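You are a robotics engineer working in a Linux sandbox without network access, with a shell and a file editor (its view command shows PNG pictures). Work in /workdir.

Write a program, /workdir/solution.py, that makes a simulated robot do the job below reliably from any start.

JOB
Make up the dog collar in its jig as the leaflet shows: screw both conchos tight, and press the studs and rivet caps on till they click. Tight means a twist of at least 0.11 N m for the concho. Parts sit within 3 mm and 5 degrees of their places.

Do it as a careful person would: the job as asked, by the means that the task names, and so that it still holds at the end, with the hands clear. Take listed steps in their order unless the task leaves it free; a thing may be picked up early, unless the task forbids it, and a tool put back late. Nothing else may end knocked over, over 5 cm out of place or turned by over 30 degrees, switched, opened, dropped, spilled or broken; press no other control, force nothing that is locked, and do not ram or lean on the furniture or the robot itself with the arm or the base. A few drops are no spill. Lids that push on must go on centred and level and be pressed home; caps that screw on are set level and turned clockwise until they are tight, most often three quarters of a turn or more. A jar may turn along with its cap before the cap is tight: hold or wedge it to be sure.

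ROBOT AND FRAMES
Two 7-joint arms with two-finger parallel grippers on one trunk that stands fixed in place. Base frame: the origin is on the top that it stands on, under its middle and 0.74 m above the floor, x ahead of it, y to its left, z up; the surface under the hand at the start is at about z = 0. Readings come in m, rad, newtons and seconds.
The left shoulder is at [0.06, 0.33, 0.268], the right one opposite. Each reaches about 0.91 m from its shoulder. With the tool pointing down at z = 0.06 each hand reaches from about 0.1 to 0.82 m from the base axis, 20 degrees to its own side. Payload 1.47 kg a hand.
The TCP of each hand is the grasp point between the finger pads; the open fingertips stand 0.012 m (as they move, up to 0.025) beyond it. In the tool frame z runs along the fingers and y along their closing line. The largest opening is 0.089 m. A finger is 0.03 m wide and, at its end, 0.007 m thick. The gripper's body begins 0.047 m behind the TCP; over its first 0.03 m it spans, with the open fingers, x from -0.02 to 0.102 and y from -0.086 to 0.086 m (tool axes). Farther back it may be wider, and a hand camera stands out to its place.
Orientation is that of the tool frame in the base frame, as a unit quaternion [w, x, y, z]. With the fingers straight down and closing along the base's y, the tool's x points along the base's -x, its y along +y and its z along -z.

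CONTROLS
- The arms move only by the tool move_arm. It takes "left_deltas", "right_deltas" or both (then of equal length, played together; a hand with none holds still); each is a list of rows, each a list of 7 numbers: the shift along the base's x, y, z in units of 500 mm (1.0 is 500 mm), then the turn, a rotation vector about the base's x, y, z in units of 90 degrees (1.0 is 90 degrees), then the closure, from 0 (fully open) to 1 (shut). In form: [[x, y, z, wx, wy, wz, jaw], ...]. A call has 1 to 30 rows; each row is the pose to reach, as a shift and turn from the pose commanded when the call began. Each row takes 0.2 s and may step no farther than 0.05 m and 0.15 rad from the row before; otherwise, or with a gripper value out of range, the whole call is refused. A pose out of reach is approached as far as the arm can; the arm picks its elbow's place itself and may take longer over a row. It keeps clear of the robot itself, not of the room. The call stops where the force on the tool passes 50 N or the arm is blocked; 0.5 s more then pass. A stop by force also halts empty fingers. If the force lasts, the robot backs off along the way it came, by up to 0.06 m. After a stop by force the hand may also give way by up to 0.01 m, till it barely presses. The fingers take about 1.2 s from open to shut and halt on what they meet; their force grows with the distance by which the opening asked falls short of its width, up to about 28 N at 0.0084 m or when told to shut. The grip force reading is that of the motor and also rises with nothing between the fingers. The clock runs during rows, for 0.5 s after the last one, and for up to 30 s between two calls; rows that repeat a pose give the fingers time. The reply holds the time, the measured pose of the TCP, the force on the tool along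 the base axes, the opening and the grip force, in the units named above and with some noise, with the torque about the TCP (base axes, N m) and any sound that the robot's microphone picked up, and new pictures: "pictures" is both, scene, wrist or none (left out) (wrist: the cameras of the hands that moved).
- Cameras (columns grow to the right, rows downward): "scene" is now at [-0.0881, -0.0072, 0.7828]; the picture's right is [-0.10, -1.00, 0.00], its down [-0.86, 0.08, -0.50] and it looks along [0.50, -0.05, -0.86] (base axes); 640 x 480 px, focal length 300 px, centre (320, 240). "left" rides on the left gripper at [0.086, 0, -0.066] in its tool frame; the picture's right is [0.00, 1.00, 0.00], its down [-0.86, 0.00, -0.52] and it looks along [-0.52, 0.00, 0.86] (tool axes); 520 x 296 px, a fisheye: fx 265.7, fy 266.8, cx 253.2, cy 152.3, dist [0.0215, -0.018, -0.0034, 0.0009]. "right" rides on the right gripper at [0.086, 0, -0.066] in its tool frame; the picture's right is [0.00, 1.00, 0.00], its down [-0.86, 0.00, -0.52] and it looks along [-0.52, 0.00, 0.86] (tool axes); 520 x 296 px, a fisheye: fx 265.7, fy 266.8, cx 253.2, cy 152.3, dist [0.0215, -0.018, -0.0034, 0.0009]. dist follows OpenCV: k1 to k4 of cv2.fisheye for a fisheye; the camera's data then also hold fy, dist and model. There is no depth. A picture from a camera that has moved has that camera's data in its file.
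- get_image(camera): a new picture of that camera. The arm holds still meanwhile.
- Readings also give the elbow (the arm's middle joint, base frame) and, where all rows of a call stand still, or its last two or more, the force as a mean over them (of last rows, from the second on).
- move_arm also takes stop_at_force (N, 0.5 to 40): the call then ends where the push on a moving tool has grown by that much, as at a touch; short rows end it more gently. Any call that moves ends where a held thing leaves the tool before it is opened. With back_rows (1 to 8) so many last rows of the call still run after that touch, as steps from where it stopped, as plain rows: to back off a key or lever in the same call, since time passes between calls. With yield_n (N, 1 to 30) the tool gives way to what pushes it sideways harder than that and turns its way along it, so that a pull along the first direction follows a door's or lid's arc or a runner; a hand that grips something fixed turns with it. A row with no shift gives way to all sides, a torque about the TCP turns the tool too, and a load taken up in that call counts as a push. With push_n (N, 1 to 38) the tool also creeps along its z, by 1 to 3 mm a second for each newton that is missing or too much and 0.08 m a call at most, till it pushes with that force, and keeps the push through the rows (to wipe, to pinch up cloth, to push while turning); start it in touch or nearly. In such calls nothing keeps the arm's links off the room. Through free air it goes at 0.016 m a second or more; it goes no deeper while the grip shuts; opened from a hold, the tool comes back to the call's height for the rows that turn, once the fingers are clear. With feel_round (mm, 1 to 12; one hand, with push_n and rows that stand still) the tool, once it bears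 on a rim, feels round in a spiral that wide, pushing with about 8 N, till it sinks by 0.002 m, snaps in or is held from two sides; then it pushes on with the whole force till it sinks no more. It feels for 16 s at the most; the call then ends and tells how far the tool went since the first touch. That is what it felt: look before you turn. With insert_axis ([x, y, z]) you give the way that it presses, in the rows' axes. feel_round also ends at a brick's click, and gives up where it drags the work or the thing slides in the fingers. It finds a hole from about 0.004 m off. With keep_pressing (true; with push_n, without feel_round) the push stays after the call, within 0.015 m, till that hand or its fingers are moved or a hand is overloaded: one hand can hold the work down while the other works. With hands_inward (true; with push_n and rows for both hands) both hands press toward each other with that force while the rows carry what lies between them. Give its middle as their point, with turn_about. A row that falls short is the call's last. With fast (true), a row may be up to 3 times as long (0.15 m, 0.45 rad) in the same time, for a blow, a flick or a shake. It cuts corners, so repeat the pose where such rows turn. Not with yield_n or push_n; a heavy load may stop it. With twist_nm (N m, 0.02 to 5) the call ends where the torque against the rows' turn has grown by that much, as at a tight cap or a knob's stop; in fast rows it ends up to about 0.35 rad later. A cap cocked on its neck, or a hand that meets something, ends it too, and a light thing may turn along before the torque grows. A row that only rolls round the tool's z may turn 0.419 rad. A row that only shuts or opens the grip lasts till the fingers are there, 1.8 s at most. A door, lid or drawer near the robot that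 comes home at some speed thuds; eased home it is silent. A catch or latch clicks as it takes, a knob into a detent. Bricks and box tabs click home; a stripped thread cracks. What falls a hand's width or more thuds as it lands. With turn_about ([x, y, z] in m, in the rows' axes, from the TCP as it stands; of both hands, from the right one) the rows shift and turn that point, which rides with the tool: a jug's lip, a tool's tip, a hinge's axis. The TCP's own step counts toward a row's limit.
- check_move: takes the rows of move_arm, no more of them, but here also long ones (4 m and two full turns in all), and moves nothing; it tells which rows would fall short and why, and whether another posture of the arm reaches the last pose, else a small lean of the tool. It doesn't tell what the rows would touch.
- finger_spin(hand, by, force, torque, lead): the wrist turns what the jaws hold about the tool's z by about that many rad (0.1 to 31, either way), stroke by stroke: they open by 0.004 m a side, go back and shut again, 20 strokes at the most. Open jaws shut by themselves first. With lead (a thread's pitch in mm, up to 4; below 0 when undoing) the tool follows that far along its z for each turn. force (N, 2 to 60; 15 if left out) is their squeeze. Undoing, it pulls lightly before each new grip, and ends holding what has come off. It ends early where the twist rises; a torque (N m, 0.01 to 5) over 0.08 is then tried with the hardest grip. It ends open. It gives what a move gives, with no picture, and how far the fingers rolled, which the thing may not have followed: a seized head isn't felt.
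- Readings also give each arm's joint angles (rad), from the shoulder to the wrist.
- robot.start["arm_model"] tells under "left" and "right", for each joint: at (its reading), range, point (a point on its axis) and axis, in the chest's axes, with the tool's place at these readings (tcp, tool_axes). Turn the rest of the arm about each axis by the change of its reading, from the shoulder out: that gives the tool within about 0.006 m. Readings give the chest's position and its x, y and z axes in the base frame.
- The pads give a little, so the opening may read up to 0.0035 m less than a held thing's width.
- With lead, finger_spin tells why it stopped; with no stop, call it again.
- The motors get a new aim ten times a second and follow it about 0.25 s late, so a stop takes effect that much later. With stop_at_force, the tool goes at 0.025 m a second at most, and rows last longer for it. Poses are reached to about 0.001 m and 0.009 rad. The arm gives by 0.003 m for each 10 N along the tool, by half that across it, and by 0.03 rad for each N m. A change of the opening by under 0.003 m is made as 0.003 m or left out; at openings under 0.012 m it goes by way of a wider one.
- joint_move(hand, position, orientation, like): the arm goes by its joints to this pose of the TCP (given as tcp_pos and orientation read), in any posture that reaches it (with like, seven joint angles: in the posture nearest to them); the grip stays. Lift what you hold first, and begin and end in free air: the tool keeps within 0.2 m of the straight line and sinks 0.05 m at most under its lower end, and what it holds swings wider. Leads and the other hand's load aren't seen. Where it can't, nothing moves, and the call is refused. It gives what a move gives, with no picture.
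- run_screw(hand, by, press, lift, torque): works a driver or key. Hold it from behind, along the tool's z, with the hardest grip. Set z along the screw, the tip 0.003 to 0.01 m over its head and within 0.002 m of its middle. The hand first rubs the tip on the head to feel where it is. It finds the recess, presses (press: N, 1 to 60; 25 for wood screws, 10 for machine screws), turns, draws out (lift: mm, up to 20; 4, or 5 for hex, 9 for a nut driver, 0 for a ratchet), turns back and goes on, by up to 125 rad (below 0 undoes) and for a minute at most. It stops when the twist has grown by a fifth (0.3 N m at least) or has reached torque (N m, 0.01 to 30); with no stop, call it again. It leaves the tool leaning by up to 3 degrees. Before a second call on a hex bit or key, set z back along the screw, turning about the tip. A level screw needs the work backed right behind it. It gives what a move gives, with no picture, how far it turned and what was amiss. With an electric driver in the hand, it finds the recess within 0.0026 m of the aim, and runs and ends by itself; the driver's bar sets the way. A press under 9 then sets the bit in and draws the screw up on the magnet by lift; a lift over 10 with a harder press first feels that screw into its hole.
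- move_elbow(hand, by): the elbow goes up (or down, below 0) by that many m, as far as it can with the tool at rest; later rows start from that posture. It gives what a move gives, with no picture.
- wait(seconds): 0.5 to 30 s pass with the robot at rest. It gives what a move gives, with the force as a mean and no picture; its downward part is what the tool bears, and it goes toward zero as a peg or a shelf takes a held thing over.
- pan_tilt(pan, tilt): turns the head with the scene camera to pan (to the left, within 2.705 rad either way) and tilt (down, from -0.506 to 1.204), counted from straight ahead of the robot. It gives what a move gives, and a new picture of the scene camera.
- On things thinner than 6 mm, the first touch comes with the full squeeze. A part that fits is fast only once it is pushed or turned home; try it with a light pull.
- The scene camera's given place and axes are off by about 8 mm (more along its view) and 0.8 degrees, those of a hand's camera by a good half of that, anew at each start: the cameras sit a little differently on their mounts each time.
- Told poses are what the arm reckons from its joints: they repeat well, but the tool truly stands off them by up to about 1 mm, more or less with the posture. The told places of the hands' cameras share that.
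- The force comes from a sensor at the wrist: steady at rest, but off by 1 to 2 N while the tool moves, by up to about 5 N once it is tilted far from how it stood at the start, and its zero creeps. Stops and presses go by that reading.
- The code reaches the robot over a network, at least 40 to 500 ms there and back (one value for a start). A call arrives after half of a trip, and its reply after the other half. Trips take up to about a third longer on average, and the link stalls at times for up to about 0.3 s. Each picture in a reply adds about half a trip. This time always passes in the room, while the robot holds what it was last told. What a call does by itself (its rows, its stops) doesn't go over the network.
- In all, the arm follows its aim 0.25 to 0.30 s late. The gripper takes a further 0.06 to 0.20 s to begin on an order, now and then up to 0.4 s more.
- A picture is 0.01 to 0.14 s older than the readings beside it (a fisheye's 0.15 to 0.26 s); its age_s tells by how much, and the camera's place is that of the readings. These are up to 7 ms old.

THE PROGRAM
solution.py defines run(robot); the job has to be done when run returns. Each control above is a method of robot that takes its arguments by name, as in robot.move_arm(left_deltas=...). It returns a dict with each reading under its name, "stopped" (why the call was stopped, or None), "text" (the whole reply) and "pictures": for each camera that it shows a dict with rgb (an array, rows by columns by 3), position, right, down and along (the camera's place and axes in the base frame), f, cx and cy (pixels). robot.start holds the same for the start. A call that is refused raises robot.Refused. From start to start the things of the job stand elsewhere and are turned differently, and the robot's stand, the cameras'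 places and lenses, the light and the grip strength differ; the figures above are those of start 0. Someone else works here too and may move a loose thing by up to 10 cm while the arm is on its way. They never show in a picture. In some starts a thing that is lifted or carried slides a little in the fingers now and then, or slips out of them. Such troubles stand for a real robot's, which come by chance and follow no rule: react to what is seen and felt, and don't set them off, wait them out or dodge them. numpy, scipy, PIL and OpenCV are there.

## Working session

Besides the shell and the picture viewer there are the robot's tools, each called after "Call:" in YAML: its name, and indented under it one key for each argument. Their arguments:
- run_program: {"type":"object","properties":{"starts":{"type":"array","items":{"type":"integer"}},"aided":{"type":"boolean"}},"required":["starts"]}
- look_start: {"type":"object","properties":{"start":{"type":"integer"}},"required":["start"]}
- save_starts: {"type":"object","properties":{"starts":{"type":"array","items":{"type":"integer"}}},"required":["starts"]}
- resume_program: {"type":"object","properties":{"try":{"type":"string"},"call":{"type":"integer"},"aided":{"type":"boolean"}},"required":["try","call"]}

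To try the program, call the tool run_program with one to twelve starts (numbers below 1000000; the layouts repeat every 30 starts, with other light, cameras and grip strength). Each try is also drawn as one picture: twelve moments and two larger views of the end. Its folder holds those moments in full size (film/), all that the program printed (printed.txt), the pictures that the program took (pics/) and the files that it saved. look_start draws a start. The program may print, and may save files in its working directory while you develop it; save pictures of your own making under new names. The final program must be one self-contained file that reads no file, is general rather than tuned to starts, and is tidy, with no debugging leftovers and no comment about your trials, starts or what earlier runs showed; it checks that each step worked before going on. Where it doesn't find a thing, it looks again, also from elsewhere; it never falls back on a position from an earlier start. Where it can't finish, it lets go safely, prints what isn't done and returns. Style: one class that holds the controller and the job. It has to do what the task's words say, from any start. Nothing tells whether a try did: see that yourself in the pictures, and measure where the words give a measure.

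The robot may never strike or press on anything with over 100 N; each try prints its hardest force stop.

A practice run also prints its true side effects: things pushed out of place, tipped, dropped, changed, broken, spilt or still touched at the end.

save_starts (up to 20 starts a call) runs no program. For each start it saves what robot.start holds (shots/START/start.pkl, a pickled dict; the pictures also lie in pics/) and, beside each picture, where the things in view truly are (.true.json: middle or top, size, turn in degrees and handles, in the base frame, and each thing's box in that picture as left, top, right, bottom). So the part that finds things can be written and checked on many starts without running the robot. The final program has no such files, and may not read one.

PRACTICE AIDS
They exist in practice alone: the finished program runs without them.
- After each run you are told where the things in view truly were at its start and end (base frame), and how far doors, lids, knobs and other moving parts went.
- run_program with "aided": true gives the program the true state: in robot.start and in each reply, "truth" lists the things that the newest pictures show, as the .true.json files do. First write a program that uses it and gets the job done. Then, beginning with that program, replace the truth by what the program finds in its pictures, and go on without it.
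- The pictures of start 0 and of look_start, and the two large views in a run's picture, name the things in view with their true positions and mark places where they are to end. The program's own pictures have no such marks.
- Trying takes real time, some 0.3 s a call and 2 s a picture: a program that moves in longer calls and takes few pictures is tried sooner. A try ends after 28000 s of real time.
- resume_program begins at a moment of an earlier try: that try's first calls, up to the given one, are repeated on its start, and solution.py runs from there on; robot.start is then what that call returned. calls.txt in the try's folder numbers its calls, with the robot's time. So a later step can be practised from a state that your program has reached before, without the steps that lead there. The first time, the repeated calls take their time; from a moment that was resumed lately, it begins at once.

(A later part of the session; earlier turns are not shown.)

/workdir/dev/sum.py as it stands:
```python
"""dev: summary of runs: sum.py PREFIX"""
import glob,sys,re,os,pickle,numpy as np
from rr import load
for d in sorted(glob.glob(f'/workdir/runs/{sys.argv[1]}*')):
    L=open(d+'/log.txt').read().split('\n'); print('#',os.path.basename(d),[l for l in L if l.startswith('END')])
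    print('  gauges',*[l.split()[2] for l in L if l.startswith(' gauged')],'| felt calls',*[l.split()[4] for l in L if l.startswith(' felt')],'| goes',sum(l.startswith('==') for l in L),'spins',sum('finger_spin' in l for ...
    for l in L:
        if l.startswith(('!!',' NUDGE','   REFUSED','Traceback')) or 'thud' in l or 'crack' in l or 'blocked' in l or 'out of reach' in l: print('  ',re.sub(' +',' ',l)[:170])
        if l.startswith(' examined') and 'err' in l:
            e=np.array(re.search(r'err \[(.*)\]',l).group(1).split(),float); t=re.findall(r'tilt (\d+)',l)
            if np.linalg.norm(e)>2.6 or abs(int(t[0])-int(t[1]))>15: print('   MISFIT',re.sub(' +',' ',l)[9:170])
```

Call:
run_program:
  starts: [243,220,221,222,223,224,225,226,227,228,229]

```text
start 243: the program ran to its end; ended at 1920 s after 756 calls; force stops 0; side effects: none; picture: runs/034_start243/film.png
truly, at the start (base frame, m): tan face strap middle [0.363, -0.055, 0.024], turned -90.0 degrees; brass collar plate middle [0.288, 0.02, 0.022], turned -90.0 degrees; red rosette middle [0.288, -0.155, 0.023], turned -90.0 degrees; red rosette middle [0.288, -0.215, 0.023], turned -90.0 degrees; lead ring tab middle [0.361, 0.207, 0.036], turned -90.0 degrees; rivet cap middle [0.461, 0.203, 0.006], turned -157.0 degrees; rivet cap middle [0.413, 0.086, 0.006], turned 100.0 degrees; concho middle [0.439, -0.082, 0.007], turned 102.0 degrees; concho middle [0.395, -0.405, 0.007], turned -67.0 degrees; cone stud middle [0.426, 0.271, 0.007], turned -137.0 degrees; cone stud middle [0.408, 0.155, 0.007], turned -72.0 degrees; cone stud middle [0.305, 0.097, 0.019], turned 32.0 degrees; cone stud middle [0.271, -0.257, 0.019], turned -179.0 degrees; cone stud middle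 [0.224, -0.45, 0.007], turned -114.0 degrees; cone stud middle [0.319, -0.298, 0.019], turned -122.0 degrees; collar leaflet middle [0.55, -0.109, 0.133], turned -90.0 degrees
truly, at the end (base frame, m): tan face strap middle [0.21, -0.042, 0.018], turned -90.0 degrees; brass collar plate middle [0.21, -0.043, 0.021], turned -91.0 degrees; red rosette middle [0.21, 0.054, 0.021], turned -89.0 degrees; red rosette middle [0.21, -0.138, 0.021], turned -93.0 degrees; lead ring tab middle [0.211, 0.133, 0.034], turned -90.0 degrees; rivet cap middle [0.21, -0.066, 0.028], turned 151.0 degrees; concho middle [0.21, 0.054, 0.029], turned 12.0 degrees; concho middle [0.21, -0.138, 0.029], turned -52.0 degrees; cone stud middle [0.21, 0.092, 0.029], turned 74.0 degrees; cone stud middle [0.21, 0.124, 0.033], turned 140.0 degrees; cone stud middle [0.21, -0.1, 0.029], turned -48.0 degrees; cone stud middle [0.21, -0.208, 0.029], turned 31.0 degrees; cone stud middle [0.21, -0.176, 0.029], turned 33.0 degrees; folded orange t-shirt middle [0.113, 0.716, 0.029], turned -89.0 degrees; folded orange t-shirt middle [0.13, 0.721, 0.009], turned -91.0 degrees; orange t-shirt middle [0.536, 0.753, 0.048], its own corners (two of the hem, then the upper outer ends) [[0.443, 0.745, 0.007], [0.547, 0.771, 0.006], [0.456, 0.627, 0.016], [0.468, 0.812, 0.005]], the middle of its top edge [0.646, 0.721, 0.008], 12% lying open
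Setback: no hand can get there.
Setback: no hand can get there.
Setback: no clear route for the right arm.
Setback: no clear route for the right arm.
Setback: no clear route for the right arm.
Setback: no clear route for the right arm.
The collar is made up.

start 220: the program ran to its end; ended at 1470 s after 666 calls; force stops 0; side effects: none; picture: runs/034_start220/film.png
truly, at the start (base frame, m): tan face strap middle [0.413, -0.105, 0.024], turned -90.0 degrees; brass collar plate middle [0.338, -0.03, 0.022], turned -90.0 degrees; red rosette middle [0.338, -0.205, 0.023], turned -90.0 degrees; red rosette middle [0.338, -0.265, 0.023], turned -90.0 degrees; lead ring tab middle [0.411, 0.157, 0.036], turned -90.0 degrees; rivet cap middle [0.358, 0.068, 0.018], turned 89.0 degrees; rivet cap middle [0.307, 0.019, 0.018], turned 92.0 degrees; concho middle [0.464, -0.304, 0.007], turned -44.0 degrees; concho middle [0.419, -0.356, 0.019], turned 24.0 degrees; cone stud middle [0.291, 0.243, 0.006], turned 107.0 degrees; cone stud middle [0.491, 0.003, 0.007], turned 94.0 degrees; cone stud middle [0.463, -0.07, 0.007], turned -75.0 degrees; cone stud middle [0.316, -0.329, 0.019], turned -34.0 degrees; cone stud middle [0.406, -0.406, 0.019], turned 106.0 degrees; cone stud middle [0.338, -0.398, 0.019], turned 42.0 degrees; collar leaflet middle [0.609, -0.136, 0.133], turned -87.0 degrees
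truly, at the end (base frame, m): tan face strap middle [0.261, -0.092, 0.018], turned -90.0 degrees; brass collar plate middle [0.259, -0.094, 0.021], turned -90.0 degrees; red rosette middle [0.26, 0.003, 0.021], turned -90.0 degrees; red rosette middle [0.26, -0.189, 0.021], turned -90.0 degrees; lead ring tab middle [0.259, 0.082, 0.034], turned -90.0 degrees; rivet cap middle [0.26, -0.117, 0.028], turned 92.0 degrees; rivet cap middle [0.26, -0.069, 0.028], turned 28.0 degrees; concho middle [0.26, 0.003, 0.029], turned -127.0 degrees; concho middle [0.26, -0.189, 0.029], turned 52.0 degrees; cone stud middle [0.26, -0.035, 0.029], turned 126.0 degrees; cone stud middle [0.26, -0.151, 0.029], turned 54.0 degrees; cone stud middle [0.26, -0.259, 0.029], turned -15.0 degrees; folded orange t-shirt middle [0.163, 0.666, 0.029], turned -89.0 degrees; folded orange t-shirt middle [0.18, 0.671, 0.009], turned -91.0 degrees
The collar is made up.

start 221: the program ran to its end; ended at 2050 s after 841 calls; force stops 0; side effects: none; picture: runs/034_start221/film.png
truly, at the start (base frame, m): tan face strap middle [0.413, -0.105, 0.024], turned -90.0 degrees; brass collar plate middle [0.338, -0.03, 0.022], turned -90.0 degrees; red rosette middle [0.338, -0.205, 0.023], turned -90.0 degrees; red rosette middle [0.338, -0.265, 0.023], turned -90.0 degrees; lead ring tab middle [0.411, 0.157, 0.036], turned -90.0 degrees; rivet cap middle [0.455, 0.123, 0.006], turned 37.0 degrees; rivet cap middle [0.485, -0.219, 0.006], turned 172.0 degrees; concho middle [0.345, 0.043, 0.019], turned -48.0 degrees; concho middle [0.402, -0.369, 0.019], turned 157.0 degrees; cone stud middle [0.314, 0.245, 0.007], turned 103.0 degrees; cone stud middle [0.461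, -0.058, 0.007], turned -35.0 degrees; cone stud middle [0.456, 0.045, 0.007], turned 12.0 degrees; cone stud middle [0.382, -0.454, 0.007], turned -83.0 degrees; cone stud middle [0.34, -0.422, 0.019], turned -132.0 degrees; cone stud middle [0.424, -0.454, 0.006], turned -106.0 degrees; collar leaflet middle [0.637, -0.036, 0.133], turned -90.0 degrees
truly, at the end (base frame, m): tan face strap middle [0.261, -0.093, 0.018], turned -90.0 degrees; brass collar plate middle [0.26, -0.093, 0.021], turned -90.0 degrees; red rosette middle [0.26, 0.003, 0.021], turned -90.0 degrees; red rosette middle [0.26, -0.189, 0.021], turned -91.0 degrees; lead ring tab middle [0.261, 0.082, 0.034], turned -90.0 degrees; rivet cap middle [0.26, -0.069, 0.028], turned 105.0 degrees; rivet cap middle [0.26, -0.117, 0.028], turned 132.0 degrees; concho middle [0.26, 0.003, 0.029], turned -128.0 degrees; concho middle [0.26, -0.189, 0.029], turned 154.0 degrees; cone stud middle [0.26, 0.041, 0.029], turned 154.0 degrees; cone stud middle [0.26, -0.035, 0.029], turned 60.0 degrees; cone stud middle [0.26, -0.151, 0.029], turned 120.0 degrees; cone stud middle [0.26, -0.259, 0.029], turned 63.0 degrees; folded orange t-shirt middle [0.164, 0.666, 0.029], turned -89.0 degrees; folded orange t-shirt middle [0.181, 0.671, 0.009], turned -91.0 degrees
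Setback: the part slipped out of the fingers.
Setback: the stud on post 4 is not fast.
Setback: the post is not to be felt.
The collar is made up.

start 222: the program ran to its end; ended at 1460 s after 681 calls; force stops 0; side effects: none; picture: runs/034_start222/film.png
truly, at the start (base frame, m): tan face strap middle [0.413, -0.105, 0.024], turned -90.0 degrees; brass collar plate middle [0.338, -0.03, 0.022], turned -90.0 degrees; red rosette middle [0.338, -0.205, 0.023], turned -90.0 degrees; red rosette middle [0.338, -0.265, 0.023], turned -90.0 degrees; lead ring tab middle [0.411, 0.157, 0.036], turned -90.0 degrees; rivet cap middle [0.507, 0.126, 0.006], turned 58.0 degrees; rivet cap middle [0.454, 0.024, 0.006], turned -91.0 degrees; concho middle [0.467, -0.159, 0.007], turned 118.0 degrees; concho middle [0.299, -0.451, 0.007], turned -112.0 degrees; cone stud middle [0.319, 0.222, 0.019], turned -15.0 degrees; cone stud middle [0.43, 0.116, 0.019], turned 7.0 degrees; cone stud middle [0.467, -0.049, 0.007], turned 156.0 degrees; cone stud middle [0.359, -0.419, 0.019], turned 85.0 degrees; cone stud middle [0.401, -0.404, 0.019], turned -113.0 degrees; cone stud middle [0.375, -0.328, 0.019], turned 61.0 degrees; cream sewing spool middle [0.37, -0.53, 0.022], turned -90.0 degrees
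truly, at the end (base frame, m): tan face strap middle [0.259, -0.092, 0.018], turned -90.0 degrees; brass collar plate middle [0.259, -0.093, 0.021], turned -90.0 degrees; red rosette middle [0.26, 0.003, 0.021], turned -93.0 degrees; red rosette middle [0.26, -0.188, 0.021], turned -90.0 degrees; lead ring tab middle [0.259, 0.083, 0.034], turned -90.0 degrees; rivet cap middle [0.26, -0.069, 0.028], turned 0.0 degrees; rivet cap middle [0.26, -0.117, 0.028], turned 169.0 degrees; concho middle [0.26, 0.003, 0.029], turned 22.0 degrees; concho middle [0.26, -0.189, 0.029], turned -108.0 degrees; cone stud middle [0.259, 0.073, 0.033], turned -171.0 degrees; cone stud middle [0.26, 0.041, 0.029], turned -68.0 degrees; cone stud middle [0.26, -0.035, 0.029], turned -7.0 degrees; cone stud middle [0.26, -0.227, 0.029], turned -1.0 degrees; cone stud middle [0.26, -0.259, 0.029], turned 105.0 degrees; cone stud middle [0.26, -0.151, 0.029], turned -67.0 degrees; folded orange t-shirt middle [0.163, 0.666, 0.029], turned -89.0 degrees
Setback: the part slipped out of the fingers.
The collar is made up.

start 223: the program ran to its end; ended at 1504 s after 661 calls; force stops 0; side effects: none; picture: runs/034_start223/film.png
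truly, at the start (base frame, m): tan face strap middle [0.363, -0.105, 0.024], turned -90.0 degrees; brass collar plate middle [0.288, -0.03, 0.022], turned -90.0 degrees; red rosette middle [0.288, -0.205, 0.023], turned -90.0 degrees; red rosette middle [0.288, -0.265, 0.023], turned -90.0 degrees; lead ring tab middle [0.361, 0.157, 0.036], turned -90.0 degrees; rivet cap middle [0.307, -0.107, 0.018], turned 129.0 degrees; rivet cap middle [0.324, -0.041, 0.018], turned -75.0 degrees; concho middle [0.425, -0.241, 0.007], turned 78.0 degrees; concho middle [0.348, -0.346, 0.019], turned -11.0 degrees; cone stud middle [0.234, 0.221, 0.019], turned 105.0 degrees; cone stud middle [0.439, 0.02, 0.007], turned -18.0 degrees; cone stud middle [0.43, -0.038, 0.007], turned -144.0 degrees; cone stud middle [0.298, -0.368, 0.019], turned 93.0 degrees; cone stud middle [0.41, -0.323, 0.007], turned -174.0 degrees; cone stud middle [0.396, -0.421, 0.019], turned 78.0 degrees; collar leaflet middle [0.579, -0.039, 0.133], turned -93.0 degrees
truly, at the end (base frame, m): tan face strap middle [0.21, -0.093, 0.018], turned -90.0 degrees; brass collar plate middle [0.209, -0.093, 0.021], turned -90.0 degrees; red rosette middle [0.21, 0.004, 0.021], turned -90.0 degrees; red rosette middle [0.21, -0.189, 0.021], turned -89.0 degrees; lead ring tab middle [0.21, 0.082, 0.034], turned -91.0 degrees; rivet cap middle [0.21, -0.069, 0.028], turned 117.0 degrees; rivet cap middle [0.21, -0.117, 0.028], turned 179.0 degrees; concho middle [0.21, 0.003, 0.029], turned 147.0 degrees; concho middle [0.21, -0.189, 0.029], turned -133.0 degrees; cone stud middle [0.21, 0.073, 0.033], turned 22.0 degrees; cone stud middle [0.21, 0.041, 0.029], turned 121.0 degrees; cone stud middle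 [0.21, -0.035, 0.029], turned 43.0 degrees; cone stud middle [0.21, -0.151, 0.029], turned -93.0 degrees; cone stud middle [0.21, -0.259, 0.029], turned -68.0 degrees; folded orange t-shirt middle [0.114, 0.666, 0.029], turned -89.0 degrees; folded orange t-shirt middle [0.131, 0.671, 0.009], turned -91.0 degrees
Setback: the plate is not seated.
The collar is made up.

start 224: the program ran to its end; ended at 1426 s after 654 calls; force stops 0; side effects: none; picture: runs/034_start224/film.png
truly, at the start (base frame, m): tan face strap middle [0.413, -0.005, 0.024], turned -90.0 degrees; brass collar plate middle [0.338, 0.07, 0.022], turned -90.0 degrees; red rosette middle [0.338, -0.105, 0.023], turned -90.0 degrees; red rosette middle [0.338, -0.165, 0.023], turned -90.0 degrees; lead ring tab middle [0.411, 0.257, 0.036], turned -90.0 degrees; rivet cap middle [0.33, 0.211, 0.018], turned 77.0 degrees; rivet cap middle [0.482, 0.081, 0.006], turned 165.0 degrees; concho middle [0.345, -0.047, 0.019], turned -22.0 degrees; concho middle [0.437, -0.252, 0.019], turned -155.0 degrees; cone stud middle [0.377, 0.304, 0.019], turned -53.0 degrees; cone stud middle [0.372, 0.065, 0.019], turned 147.0 degrees; cone stud middle [0.457, 0.162, 0.007], turned 177.0 degrees; cone stud middle [0.317, -0.305, 0.019], turned 25.0 degrees; cone stud middle [0.373, -0.26, 0.019], turned -153.0 degrees; cone stud middle [0.335, -0.344, 0.007], turned -77.0 degrees; collar board middle [0.33, -0.005, 0.013], turned -90.0 degrees
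truly, at the end (base frame, m): tan face strap middle [0.261, 0.007, 0.018], turned -90.0 degrees; brass collar plate middle [0.261, 0.007, 0.021], turned -91.0 degrees; red rosette middle [0.26, 0.103, 0.021], turned -94.0 degrees; red rosette middle [0.26, -0.089, 0.021], turned -88.0 degrees; lead ring tab middle [0.26, 0.182, 0.034], turned -90.0 degrees; rivet cap middle [0.26, -0.017, 0.028], turned 74.0 degrees; rivet cap middle [0.26, 0.031, 0.028], turned 130.0 degrees; concho middle [0.26, 0.103, 0.029], turned 51.0 degrees; concho middle [0.26, -0.089, 0.029], turned -38.0 degrees; cone stud middle [0.26, -0.159, 0.029], turned 51.0 degrees; cone stud middle [0.26, -0.051, 0.029], turned 139.0 degrees; cone stud middle [0.26, 0.065, 0.029], turned 113.0 degrees; cone stud middle [0.26, -0.127, 0.029], turned -75.0 degrees; folded orange t-shirt middle [0.164, 0.766, 0.029], turned -89.0 degrees; folded orange t-shirt middle [0.181, 0.771, 0.009], turned -91.0 degrees
Setback: the cap is not where it was expected.
The collar is made up.

start 225: the program ran to its end; ended at 1716 s after 626 calls; force stops 0; side effects: none; picture: runs/034_start225/film.png
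truly, at the start (base frame, m): tan face strap middle [0.363, -0.055, 0.024], turned -90.0 degrees; brass collar plate middle [0.288, 0.02, 0.022], turned -90.0 degrees; red rosette middle [0.288, -0.155, 0.023], turned -90.0 degrees; red rosette middle [0.288, -0.215, 0.023], turned -90.0 degrees; lead ring tab middle [0.361, 0.207, 0.036], turned -90.0 degrees; rivet cap middle [0.446, 0.122, 0.006], turned -168.0 degrees; rivet cap middle [0.449, -0.003, 0.006], turned 93.0 degrees; concho middle [0.269, -0.072, 0.019], turned -94.0 degrees; concho middle [0.358, -0.335, 0.019], turned 48.0 degrees; cone stud middle [0.411, 0.283, 0.007], turned 81.0 degrees; cone stud middle [0.317, 0.156, 0.019], turned 96.0 degrees; cone stud middle [0.438, 0.079, 0.007], turned 10.0 degrees; cone stud middle [0.258, -0.358, 0.019], turned 1.0 degrees; cone stud middle [0.324, -0.402, 0.007], turned -49.0 degrees; cone stud middle [0.397, -0.367, 0.019], turned -89.0 degrees; collar leaflet middle [0.564, -0.091, 0.133], turned -93.0 degrees
truly, at the end (base frame, m): tan face strap middle [0.21, -0.042, 0.018], turned -90.0 degrees; brass collar plate middle [0.209, -0.043, 0.021], turned -90.0 degrees; red rosette middle [0.209, 0.054, 0.021], turned -90.0 degrees; red rosette middle [0.21, -0.139, 0.021], turned -90.0 degrees; lead ring tab middle [0.21, 0.133, 0.034], turned -89.0 degrees; rivet cap middle [0.21, -0.066, 0.028], turned 168.0 degrees; rivet cap middle [0.21, -0.018, 0.028], turned 30.0 degrees; concho middle [0.21, 0.054, 0.029], turned -96.0 degrees; concho middle [0.21, -0.138, 0.029], turned 165.0 degrees; cone stud middle [0.21, 0.016, 0.029], turned -172.0 degrees; cone stud middle [0.21, 0.092, 0.029], turned 31.0 degrees; cone stud middle [0.21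, -0.1, 0.029], turned -132.0 degrees; cone stud middle [0.21, -0.208, 0.029], turned 100.0 degrees; folded orange t-shirt middle [0.113, 0.716, 0.029], turned -89.0 degrees; folded orange t-shirt middle [0.13, 0.721, 0.009], turned -91.0 degrees; orange t-shirt middle [0.536, 0.753, 0.048], its own corners (two of the hem, then the upper outer ends) [[0.443, 0.745, 0.007], [0.547, 0.771, 0.006], [0.456, 0.627, 0.016], [0.468, 0.812, 0.005]], the middle of its top edge [0.646, 0.721, 0.008], 12% lying open
Setback: the stud is not where it was expected.
The collar is made up.

start 226: the program ran to its end; ended at 2471 s after 912 calls; force stops 0; side effects: none; picture: runs/034_start226/film.png
truly, at the start (base frame, m): tan face strap middle [0.413, -0.005, 0.024], turned -90.0 degrees; brass collar plate middle [0.338, 0.07, 0.022], turned -90.0 degrees; red rosette middle [0.338, -0.105, 0.023], turned -90.0 degrees; red rosette middle [0.338, -0.165, 0.023], turned -90.0 degrees; lead ring tab middle [0.411, 0.257, 0.036], turned -90.0 degrees; rivet cap middle [0.458, -0.126, 0.006], turned -22.0 degrees; rivet cap middle [0.473, -0.199, 0.006], turned 58.0 degrees; concho middle [0.346, -0.003, 0.019], turned 82.0 degrees; concho middle [0.376, -0.33, 0.019], turned 150.0 degrees; cone stud middle [0.314, 0.32, 0.019], turned 87.0 degrees; cone stud middle [0.501, 0.15, 0.007], turned 7.0 degrees; cone stud middle [0.334, -0.052, 0.019], turned 60.0 degrees; cone stud middle [0.373, -0.288, 0.019], turned 21.0 degrees; cone stud middle [0.457, -0.315, 0.009], turned 3.0 degrees; cone stud middle [0.411, -0.288, 0.019], turned 8.0 degrees; collar board middle [0.33, -0.005, 0.013], turned -90.0 degrees
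truly, at the end (base frame, m): tan face strap middle [0.261, 0.008, 0.018], turned -90.0 degrees; brass collar plate middle [0.26, 0.007, 0.021], turned -90.0 degrees; red rosette middle [0.26, 0.103, 0.021], turned -75.0 degrees; red rosette middle [0.26, -0.088, 0.021], turned -91.0 degrees; lead ring tab middle [0.411, 0.257, 0.036], turned -90.0 degrees; rivet cap middle [0.26, 0.031, 0.028], turned -115.0 degrees; rivet cap middle [0.26, -0.017, 0.028], turned 55.0 degrees; concho middle [0.26, 0.103, 0.029], turned 84.0 degrees; concho middle [0.376, -0.329, 0.019], turned 150.0 degrees; cone stud middle [0.314, 0.32, 0.019], turned 87.0 degrees; cone stud middle [0.501, 0.15, 0.007], turned 7.0 degrees; cone stud middle [0.334, -0.052, 0.019], turned 60.0 degrees; cone stud middle [0.394, -0.22, 0.019], turned -124.0 degrees; cone stud middle [0.457, -0.315, 0.009], turned 3.0 degrees; cone stud middle [0.411, -0.288, 0.019], turned 8.0 degrees; cream sewing spool middle [0.37, -0.43, 0.022], turned -90.0 degrees
Setback: the concho is not where it was expected.
Setback: no concho is to be seen.
Setback: the concho is not where it was expected.
Setback: the concho is not where it was expected.
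Setback: no concho is to be seen.
Setback: the concho is not where it was expected.
Setback: no concho is to be seen.
Setback: no concho is to be seen.
Setback: the concho is not where it was expected.
Setback: no concho is to be seen.
Setback: the concho is not where it was expected.
Setback: the concho is not where it was expected.
Setback: no concho is to be seen.
Setback: no concho is to be seen.
Setback: the concho is not where it was expected.
DEV ABORT

start 227: the program ran to its end; ended at 1646 s after 712 calls; force stops 0; side effects: none; picture: runs/034_start227/film.png
truly, at the start (base frame, m): tan face strap middle [0.413, -0.005, 0.024], turned -90.0 degrees; brass collar plate middle [0.338, 0.07, 0.022], turned -90.0 degrees; red rosette middle [0.338, -0.105, 0.023], turned -90.0 degrees; red rosette middle [0.338, -0.165, 0.023], turned -90.0 degrees; lead ring tab middle [0.411, 0.257, 0.036], turned -90.0 degrees; rivet cap middle [0.488, 0.011, 0.006], turned -33.0 degrees; rivet cap middle [0.48, -0.121, 0.006], turned 163.0 degrees; concho middle [0.477, 0.051, 0.007], turned -100.0 degrees; concho middle [0.3, -0.347, 0.012], turned 105.0 degrees; cone stud middle [0.251, 0.346, 0.006], turned 96.0 degrees; cone stud middle [0.373, 0.139, 0.019], turned -152.0 degrees; cone stud middle [0.503, 0.229, 0.007], turned 72.0 degrees; cone stud middle [0.462, -0.281, 0.007], turned 115.0 degrees; cone stud middle [0.368, -0.237, 0.019], turned 73.0 degrees; cone stud middle [0.4, -0.345, 0.007], turned -91.0 degrees; collar board middle [0.33, -0.005, 0.013], turned -90.0 degrees
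truly, at the end (base frame, m): tan face strap middle [0.26, 0.007, 0.018], turned -90.0 degrees; brass collar plate middle [0.26, 0.007, 0.021], turned -90.0 degrees; red rosette middle [0.259, 0.102, 0.021], turned -91.0 degrees; red rosette middle [0.26, -0.089, 0.021], turned -89.0 degrees; lead ring tab middle [0.26, 0.182, 0.034], turned -91.0 degrees; rivet cap middle [0.26, -0.017, 0.028], turned -120.0 degrees; rivet cap middle [0.26, 0.031, 0.028], turned 105.0 degrees; concho middle [0.26, 0.103, 0.029], turned -179.0 degrees; concho middle [0.26, -0.089, 0.029], turned 62.0 degrees; cone stud middle [0.26, 0.141, 0.029], turned 83.0 degrees; cone stud middle [0.26, 0.173, 0.033], turned 27.0 degrees; cone stud middle [0.26, -0.051, 0.029], turned -39.0 degrees; cone stud middle [0.26, 0.065, 0.029], turned -114.0 degrees; cone stud middle [0.26, -0.159, 0.029], turned -175.0 degrees; folded orange t-shirt middle [0.163, 0.766, 0.029], turned -89.0 degrees; folded orange t-shirt middle [0.18, 0.771, 0.009], turned -91.0 degrees
Setback: the part slipped out of the fingers.
The collar is made up.

start 228: the program ran to its end; ended at 1519 s after 670 calls; force stops 0; side effects: none; picture: runs/034_start228/film.png
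truly, at the start (base frame, m): tan face strap middle [0.363, -0.055, 0.024], turned -90.0 degrees; brass collar plate middle [0.288, 0.02, 0.022], turned -90.0 degrees; red rosette middle [0.288, -0.155, 0.023], turned -90.0 degrees; red rosette middle [0.288, -0.215, 0.023], turned -90.0 degrees; lead ring tab middle [0.361, 0.207, 0.036], turned -90.0 degrees; rivet cap middle [0.439, 0.156, 0.006], turned 66.0 degrees; rivet cap middle [0.326, -0.101, 0.018], turned -84.0 degrees; concho middle [0.418, -0.132, 0.007], turned -46.0 degrees; concho middle [0.332, -0.317, 0.019], turned -166.0 degrees; cone stud middle [0.32, 0.239, 0.019], turned -18.0 degrees; cone stud middle [0.413, 0.084, 0.009], turned -8.0 degrees; cone stud middle [0.315, -0.045, 0.019], turned 160.0 degrees; cone stud middle [0.288, -0.27, 0.021], turned 90.0 degrees; cone stud middle [0.259, -0.279, 0.019], turned -15.0 degrees; cone stud middle [0.412, -0.272, 0.007], turned 142.0 degrees; collar leaflet middle [0.556, -0.001, 0.133], turned -90.0 degrees
truly, at the end (base frame, m): tan face strap middle [0.21, -0.042, 0.018], turned -90.0 degrees; brass collar plate middle [0.209, -0.043, 0.021], turned -90.0 degrees; red rosette middle [0.21, 0.053, 0.021], turned -91.0 degrees; red rosette middle [0.21, -0.139, 0.021], turned -90.0 degrees; lead ring tab middle [0.21, 0.133, 0.034], turned -90.0 degrees; rivet cap middle [0.21, -0.066, 0.028], turned 43.0 degrees; rivet cap middle [0.21, -0.018, 0.028], turned -65.0 degrees; concho middle [0.21, 0.054, 0.029], turned -133.0 degrees; concho middle [0.21, -0.138, 0.029], turned -71.0 degrees; cone stud middle [0.21, 0.092, 0.029], turned 137.0 degrees; cone stud middle [0.21, 0.124, 0.033], turned -86.0 degrees; cone stud middle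 [0.21, -0.1, 0.029], turned -67.0 degrees; cone stud middle [0.21, 0.016, 0.029], turned 142.0 degrees; cone stud middle [0.21, -0.208, 0.029], turned -43.0 degrees; folded orange t-shirt middle [0.113, 0.716, 0.029], turned -89.0 degrees; folded orange t-shirt middle [0.13, 0.721, 0.009], turned -91.0 degrees
Setback: the stud on post 7 is not fast.
The collar is made up.

start 229: the program ran to its end; ended at 1589 s after 619 calls; force stops 0; side effects: none; picture: runs/034_start229/film.png
truly, at the start (base frame, m): tan face strap middle [0.363, 0.045, 0.024], turned -90.0 degrees; brass collar plate middle [0.288, 0.12, 0.022], turned -90.0 degrees; red rosette middle [0.288, -0.055, 0.023], turned -90.0 degrees; red rosette middle [0.288, -0.115, 0.023], turned -90.0 degrees; lead ring tab middle [0.361, 0.307, 0.036], turned -90.0 degrees; rivet cap middle [0.428, 0.099, 0.006], turned 127.0 degrees; rivet cap middle [0.414, 0.134, 0.006], turned -1.0 degrees; concho middle [0.288, -0.001, 0.019], turned 90.0 degrees; concho middle [0.338, -0.185, 0.019], turned 7.0 degrees; cone stud middle [0.32, 0.312, 0.019], turned -73.0 degrees; cone stud middle [0.288, 0.29, 0.021], turned 90.0 degrees; cone stud middle [0.442, 0.222, 0.007], turned 96.0 degrees; cone stud middle [0.354, -0.296, 0.006], turned 100.0 degrees; cone stud middle [0.388, -0.229, 0.019], turned -14.0 degrees; cone stud middle [0.243, -0.275, 0.019], turned 58.0 degrees; collar leaflet middle [0.57, 0.047, 0.133], turned -89.0 degrees
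truly, at the end (base frame, m): tan face strap middle [0.209, 0.058, 0.018], turned -90.0 degrees; brass collar plate middle [0.209, 0.057, 0.021], turned -89.0 degrees; red rosette middle [0.209, 0.154, 0.021], turned -91.0 degrees; red rosette middle [0.21, -0.038, 0.021], turned -91.0 degrees; lead ring tab middle [0.21, 0.233, 0.034], turned -90.0 degrees; rivet cap middle [0.21, 0.081, 0.028], turned 134.0 degrees; rivet cap middle [0.21, 0.033, 0.028], turned -97.0 degrees; concho middle [0.21, 0.153, 0.029], turned 90.0 degrees; concho middle [0.21, -0.039, 0.029], turned 17.0 degrees; cone stud middle [0.21, 0.191, 0.029], turned 136.0 degrees; cone stud middle [0.21, 0.223, 0.033], turned -142.0 degrees; cone stud middle [0.21, 0.115, 0.029], turned -43.0 degrees; cone stud middle [0.21, -0.109, 0.029], turned -137.0 degrees; cone stud middle [0.21, -0.001, 0.029], turned 152.0 degrees; folded orange t-shirt middle [0.113, 0.816, 0.029], turned -89.0 degrees; folded orange t-shirt middle [0.13, 0.821, 0.009], turned -91.0 degrees
Setback: the part slipped out of the fingers.
Setback: the stud is not where it was expected.
The collar is made up.
```

```bash
cd /workdir; dev/py sum.py 034 2>&1 | cut -c1-260 | head -60; cat dev/wrap.py | head -90
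```

```text
# 034_start220 ['END 666 1469.6 177.30499693']
  gauges 0.2 0.1 0.9 0.9 0.4 0.0 0.2 0.1 0.3 0.2 | felt calls 2 2 2 2 2 2 2 2 2 2 2 2 2 2 2 | goes 35 spins 4
# 034_start221 ['END 841 2050.2 229.151577789']
  gauges 0.2 -0.1 0.8 0.7 0.7 0.5 0.5 0.2 0.2 0.2 0.4 | felt calls 2 2 2 2 2 2 2 2 2 2 2 2 2 2 2 2 | goes 43 spins 4
   !! SETBACK 355 fasten put_on travel swing command the part slipped out of the fingers
   !! SETBACK 553 fasten the stud on post 4 is not fast
   !! SETBACK 719 fasten put_on gauge gauge the post is not to be felt
# 034_start222 ['END 681 1460.4 189.897642372']
  gauges 0.3 0.2 1.7 0.3 0.7 0.2 0.3 0.3 0.6 0.5 | felt calls 5 5 2 2 2 2 2 2 14 2 2 2 2 2 2 | goes 35 spins 4
   !! SETBACK 398 fasten set_down move command the part slipped out of the fingers
# 034_start223 ['END 661 1504.2 194.754260058']
  gauges 0.3 0.0 0.7 1.0 0.7 0.4 0.4 0.1 0.1 0.3 | felt calls 2 2 2 2 2 2 2 2 2 2 2 2 2 2 2 | goes 35 spins 4
   !! SETBACK 87 lay the plate is not seated
# 034_start224 ['END 654 1426.4 165.606920643']
  gauges 0.4 0.4 0.5 0.8 0.4 0.4 0.3 0.4 0.2 0.1 | felt calls 2 5 2 2 2 2 5 2 2 2 2 2 2 2 2 | goes 36 spins 4
   !! SETBACK 133 fasten fetch examine examine the cap is not where it was expected
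# 034_start225 ['END 626 1715.9 154.285251026']
  gauges 0.0 -0.3 1.1 0.8 0.7 0.5 0.2 0.4 0.3 0.5 | felt calls 2 2 2 2 2 2 2 2 2 2 2 2 8 2 8 | goes 33 spins 4
   !! SETBACK 264 make_room fetch examine examine the stud is not where it was expected
# 034_start226 ['END 912 2470.6 623.65004621']
  gauges 1.0 -0.2 0.7 | felt calls 2 2 2 2 2 2 2 | goes 29 spins 2
   !! SETBACK 227 fasten fetch examine examine the concho is not where it was expected
   !! SETBACK 283 fasten next_part no concho is to be seen
   !! SETBACK 323 fasten fetch examine examine the concho is not where it was expected
   !! SETBACK 363 fasten fetch examine examine the concho is not where it was expected
   !! SETBACK 419 fasten next_part no concho is to be seen
   !! SETBACK 459 fasten fetch examine examine the concho is not where it was expected
   !! SETBACK 515 fasten next_part no concho is to be seen
   !! SETBACK 571 fasten next_part no concho is to be seen
   !! SETBACK 611 fasten fetch examine examine the concho is not where it was expected
   !! SETBACK 667 fasten next_part no concho is to be seen
    NUDGE 701 <concho [ 376.8 -330.5 19.2] tilt 1 az 117 q 0.60 d 0.28>
   !! SETBACK 720 fasten fetch examine examine the concho is not where it was expected
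   !! SETBACK 732 fasten fetch examine examine the concho is not where it was expected
   !! SETBACK 788 fasten next_part no concho is to be seen
   !! SETBACK 844 fasten next_part no concho is to be seen
   !! SETBACK 912 fasten fetch examine examine the concho is not where it was expected
   !! GAVE UP concho on post 8
   !! DEV ABORT
# 034_start227 ['END 712 1646.0 193.808443864']
  gauges -0.1 -0.1 0.7 1.1 0.6 0.4 0.1 0.5 0.3 0.1 | felt calls 2 2 2 2 2 2 5 2 2 2 2 2 2 2 2 | goes 37 spins 4
   !! SETBACK 653 fasten put_on travel swing command the part slipped out of the fingers
# 034_start228 ['END 670 1519.1 185.790511098']
  gauges 0.1 -0.5 0.8 0.7 0.5 0.4 0.3 0.2 1.5 0.1 0.4 | felt calls 2 2 2 2 2 2 2 2 2 2 2 2 2 2 2 2 | goes 34 spins 4
   !! SETBACK 443 fasten the stud on post 7 is not fast
# 034_start229 ['END 619 1588.7 172.824456261']
  gauges -0.1 0.0 0.8 0.5 0.2 0.2 0.2 -0.1 0.2 0.3 | felt calls 2 2 2 2 2 2 2 2 2 2 2 2 2 2 2 | goes 34 spins 4
    REFUSED 283 joint_move it found no way there; nothing moved
   !! SETBACK 531 fasten set_down move command the part slipped out of the fingers
   !! SETBACK 545 fasten fetch examine examine the stud is not where it was expected
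# 034_start243 ['END 756 1919.6 231.812915467']
  gauges 0.1 0.3 0.8 0.6 0.5 0.4 0.5 0.2 0.1 0.2 | felt calls 2 2 2 2 2 2 2 2 5 2 2 2 2 2 2 | goes 38 spins 4
   !! SETBACK 626 fasten fetch take_part take_part plan_part choose no hand can get there
   !! SETBACK 633 fasten fetch take_part take_part plan_part choose no hand can get there
    NUDGE 640 <stud [ 224.1 -449.8 6.9] tilt 89 az 155 q 0.35 d 0.33>
    REFUSED 668 joint_move it found no way there; nothing moved
    REFUSED 669 joint_move it found no way there; nothing moved
    REFUSED 670 joint_move it found no way there; nothing moved
    REFUSED 671 joint_move it found no way there; nothing moved
    REFUSED 673 joint_move it found no way there; nothing moved
"""dev only: runs core with a recorder, a log and saved states"""
import sys,os,pickle,time,traceback,shutil,json
import numpy as np, core
from core import *
np.set_printoptions(precision=1,suppress=True,linewidth=220)
KIND={'rivet cap':'cap','concho':'concho','cone stud':'stud'}
LOG=[None]; BAD=[0]
def log(*a): print(*a,file=LOG[0],flush=True)
class Rec:
    def __init__(s,r,n=0):
        s._r=r; s.start=r.start; s.Refused=r.Refused; s.f=open('rec.pkl','wb'); s.n=n; s.truth=r.start.get('truth') or []; s.last=r.start; s.forces=[]
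        s.dump('start',{},r.start)
    def dump(s,name,kw,o):
        o=dict(o)
        if 'pictures' in o: o['pictures']={c:{k:v for k,v in p.items() if k!='rgb'} for c,p in o['pictures'].items()}
        pickle.dump((s.n,name,kw,o),s.f); s.f.flush()
    def __getattr__(s,name):
        fn=getattr(s._r,name)
        def call(**kw):
            s.n+=1
            try: o=fn(**kw)
            except s.Refused as e:
                s.dump(name,kw,{'refused':str(e)}); log('   REFUSED',s.n,name,e); raise
            if name=='check_move': s.n-=1; return o
            if o.get('truth') and o.get('pictures'): s.truth=o['truth']
            s.last=o; s.dump(name,kw,o); s.forces.append(o[('left' if 'left_deltas' in kw else 'right')+'_wrist_force'])
            odd=[l for l in o['text'].split('\n') if not l.startswith(('time','left_','right_','left joints','right joints','chest','head','truth','picture'))]
            if odd and ((o['stopped'] and 'as much as' not in o['text']) or ('heard' in o['text'] and 'heard: snap' not in o['text']) or 'reach' in o['text'] or name=='finger_spin'):
                h=kw.get('hand') or ('left' if 'left_deltas' in kw else 'right')
                log('   .',s.n,name,np.array(o[h+'_tcp_pos'])*1000,o[h+'_wrist_force'],' | '.join(odd)[:230])
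            return o
        return call
def show(x):
    if hasattr(x,'axis') and hasattr(x,'centre') and hasattr(x,'kind'):
        return f'<{x.kind} {x.centre} tilt {np.degrees(np.arccos(np.clip(x.axis[2],-1,1))):.0f} az {np.degrees(np.arctan2(x.axis[1],x.axis[0])):.0f} q {getattr(x,"quality",0):.2f} d {getattr(x,"doubt",0):.2f}>'
    return getattr(x,'name','')
def pose6(p): return f'{p[:3]} {np.degrees(p[3:])}'
class Dev(CollarMaker):
    resumed=False
    def truth_of(s,thing):
        T=s.robot.truth
        if hasattr(thing,'kind'): c=thing.centre; T=[t for t in T if t['name'] in KIND]
        else: c=thing.pose[:3]; T=[t for t in T if thing.name in t['name']]
        if not T: return ''
        t=min(T,key=lambda t:apart(np.array(t['centre'])*1000,c))
        return f"TRUE {KIND.get(t['name'],'')} {np.array(t['centre'])*1000} tilt {t['tilt']} yaw {t['yaw']} err {c-np.array(t['centre'])*1000}"
    def persist(s,step,*things,goes=10):
        if s.resumed and (not things or things[0].done): return True
        if things and CFG.get('only') and things[0].name not in CFG['only']: return True
        def st(*a):
            with open(f'state_{s.robot.n:04d}.pkl','wb') as f: pickle.dump({k:v for k,v in s.__dict__.items() if k not in('robot','state','faults')},f)
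            log(f'== {s.robot.n} t={s.state["time"]:.0f} cpu={time.process_time():.0f}',step.__name__,*map(show,a))
            if s.state['time']>CFG.get('time',2600) or BAD[0]>CFG.get('bad',10): log('!! DEV ABORT'); print('DEV ABORT'); raise SystemExit
            try: return step(*a)
            except s.faults as e:
                BAD[0]+='another grip' not in str(e)
                if 'no hand' in str(e) and CFG.get('drop'):
                    s.stuck=getattr(s,'stuck',0)+1
                    if s.stuck%2==0: log('!! DEV SKIP'); return True
                log('!! SETBACK',s.robot.n,*[f.name for f in traceback.extract_tb(e.__traceback__)][1:],e); raise
        r=super().persist(st,*things,goes=goes+CFG.get('drop',0))
        if not r: log('!! GAVE UP',*map(show,things))
        if things and things[0].name==CFG.get('until'): raise SystemExit
        return r
    def survey(s):
        r=super().survey(); log(' board',pose6(s.board),'leaflet',pose6(s.leaflet),'mounts',*[np.r_[m[:3],np.degrees(m[3:])] for m in s.mounts.values()])
        for p in s.parts+s.spools: log('  ',show(p))
        return r
    def examine(s,part):
        p=super().examine(part); log(' examined',s.robot.n,show(p),s.truth_of(p)); return p
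    def find_flat(s,f):
        try: return super().find_flat(f)
        finally: log(' found',s.robot.n,f.name,pose6(f.pose),s.truth_of(f))
    def register(s,v):
        b=s.board.copy(); super().register(v); log(' register',s.robot.n,pose6(s.board),'change',pose6(s.board-b))
    def take_flat(s,f):
        super().take_flat(f); g=s.grip; log(' holds',f.name,g.centre,f'w {g.width:.0f} sink',g.sink,'lean',g.lean,'margin',g.margin,'direct',g.direct,np.round(g.frame[:,2],2).tolist())
    def seat_flat(s,f):
        k=s.__dict__.setdefault('drops',{}); key=f.name+str(f.seat[1]); k[key]=k.get(key,0)+1
        g=s.grip
        if k[key]<=CFG.get('drop',0) and (f is not s.strap or k[key]<=CFG.get('strap',0)):
            rnd=np.random.default_rng([k[key],len(k),int(s.board[0]*100)]); p,a=s.aim; share=max(rnd.uniform(-0.2,1),0)
            seat=s.on_board(f.seat)+g.turn*np.eye(6)[3]; A=frame(seat)@g.frame.T; P=at_height(seat[:3]-A@g.centre,p[2])+frame(s.board)@[45*(f is s.strap),0,0]
            mid=p+share*(P-p); mid[2]=max(mid[2],(45+f.thickness*UP-A@g.centre)[2]); A=rotation(share*Rotation.from_matrix(A@a.T).as_rotvec())@a
            s.move(mid,A); s.grip=None; s.move(mid+np.r_[rnd.normal(0,9,2),0],rotation(rnd.normal(0,0.05,3)*[f is not s.strap,1,0])@A,opening=g.width+14,hold=1); s.grip=g; s.let_go(); BAD[0]-=1
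            raise RuntimeError('DEV DROP')
        super().seat_flat(f)
    def close_on(s,p,a,w,o,**k):
        try: super().close_on(p,a,w,o,**k)
        finally: log(' closed',s.robot.n,s.hand,'aim',p,'at',s.pose()[0],'x',np.round(a[:,0],2).tolist(),f'width {s.width():.1f} for {w:.1f}')
```

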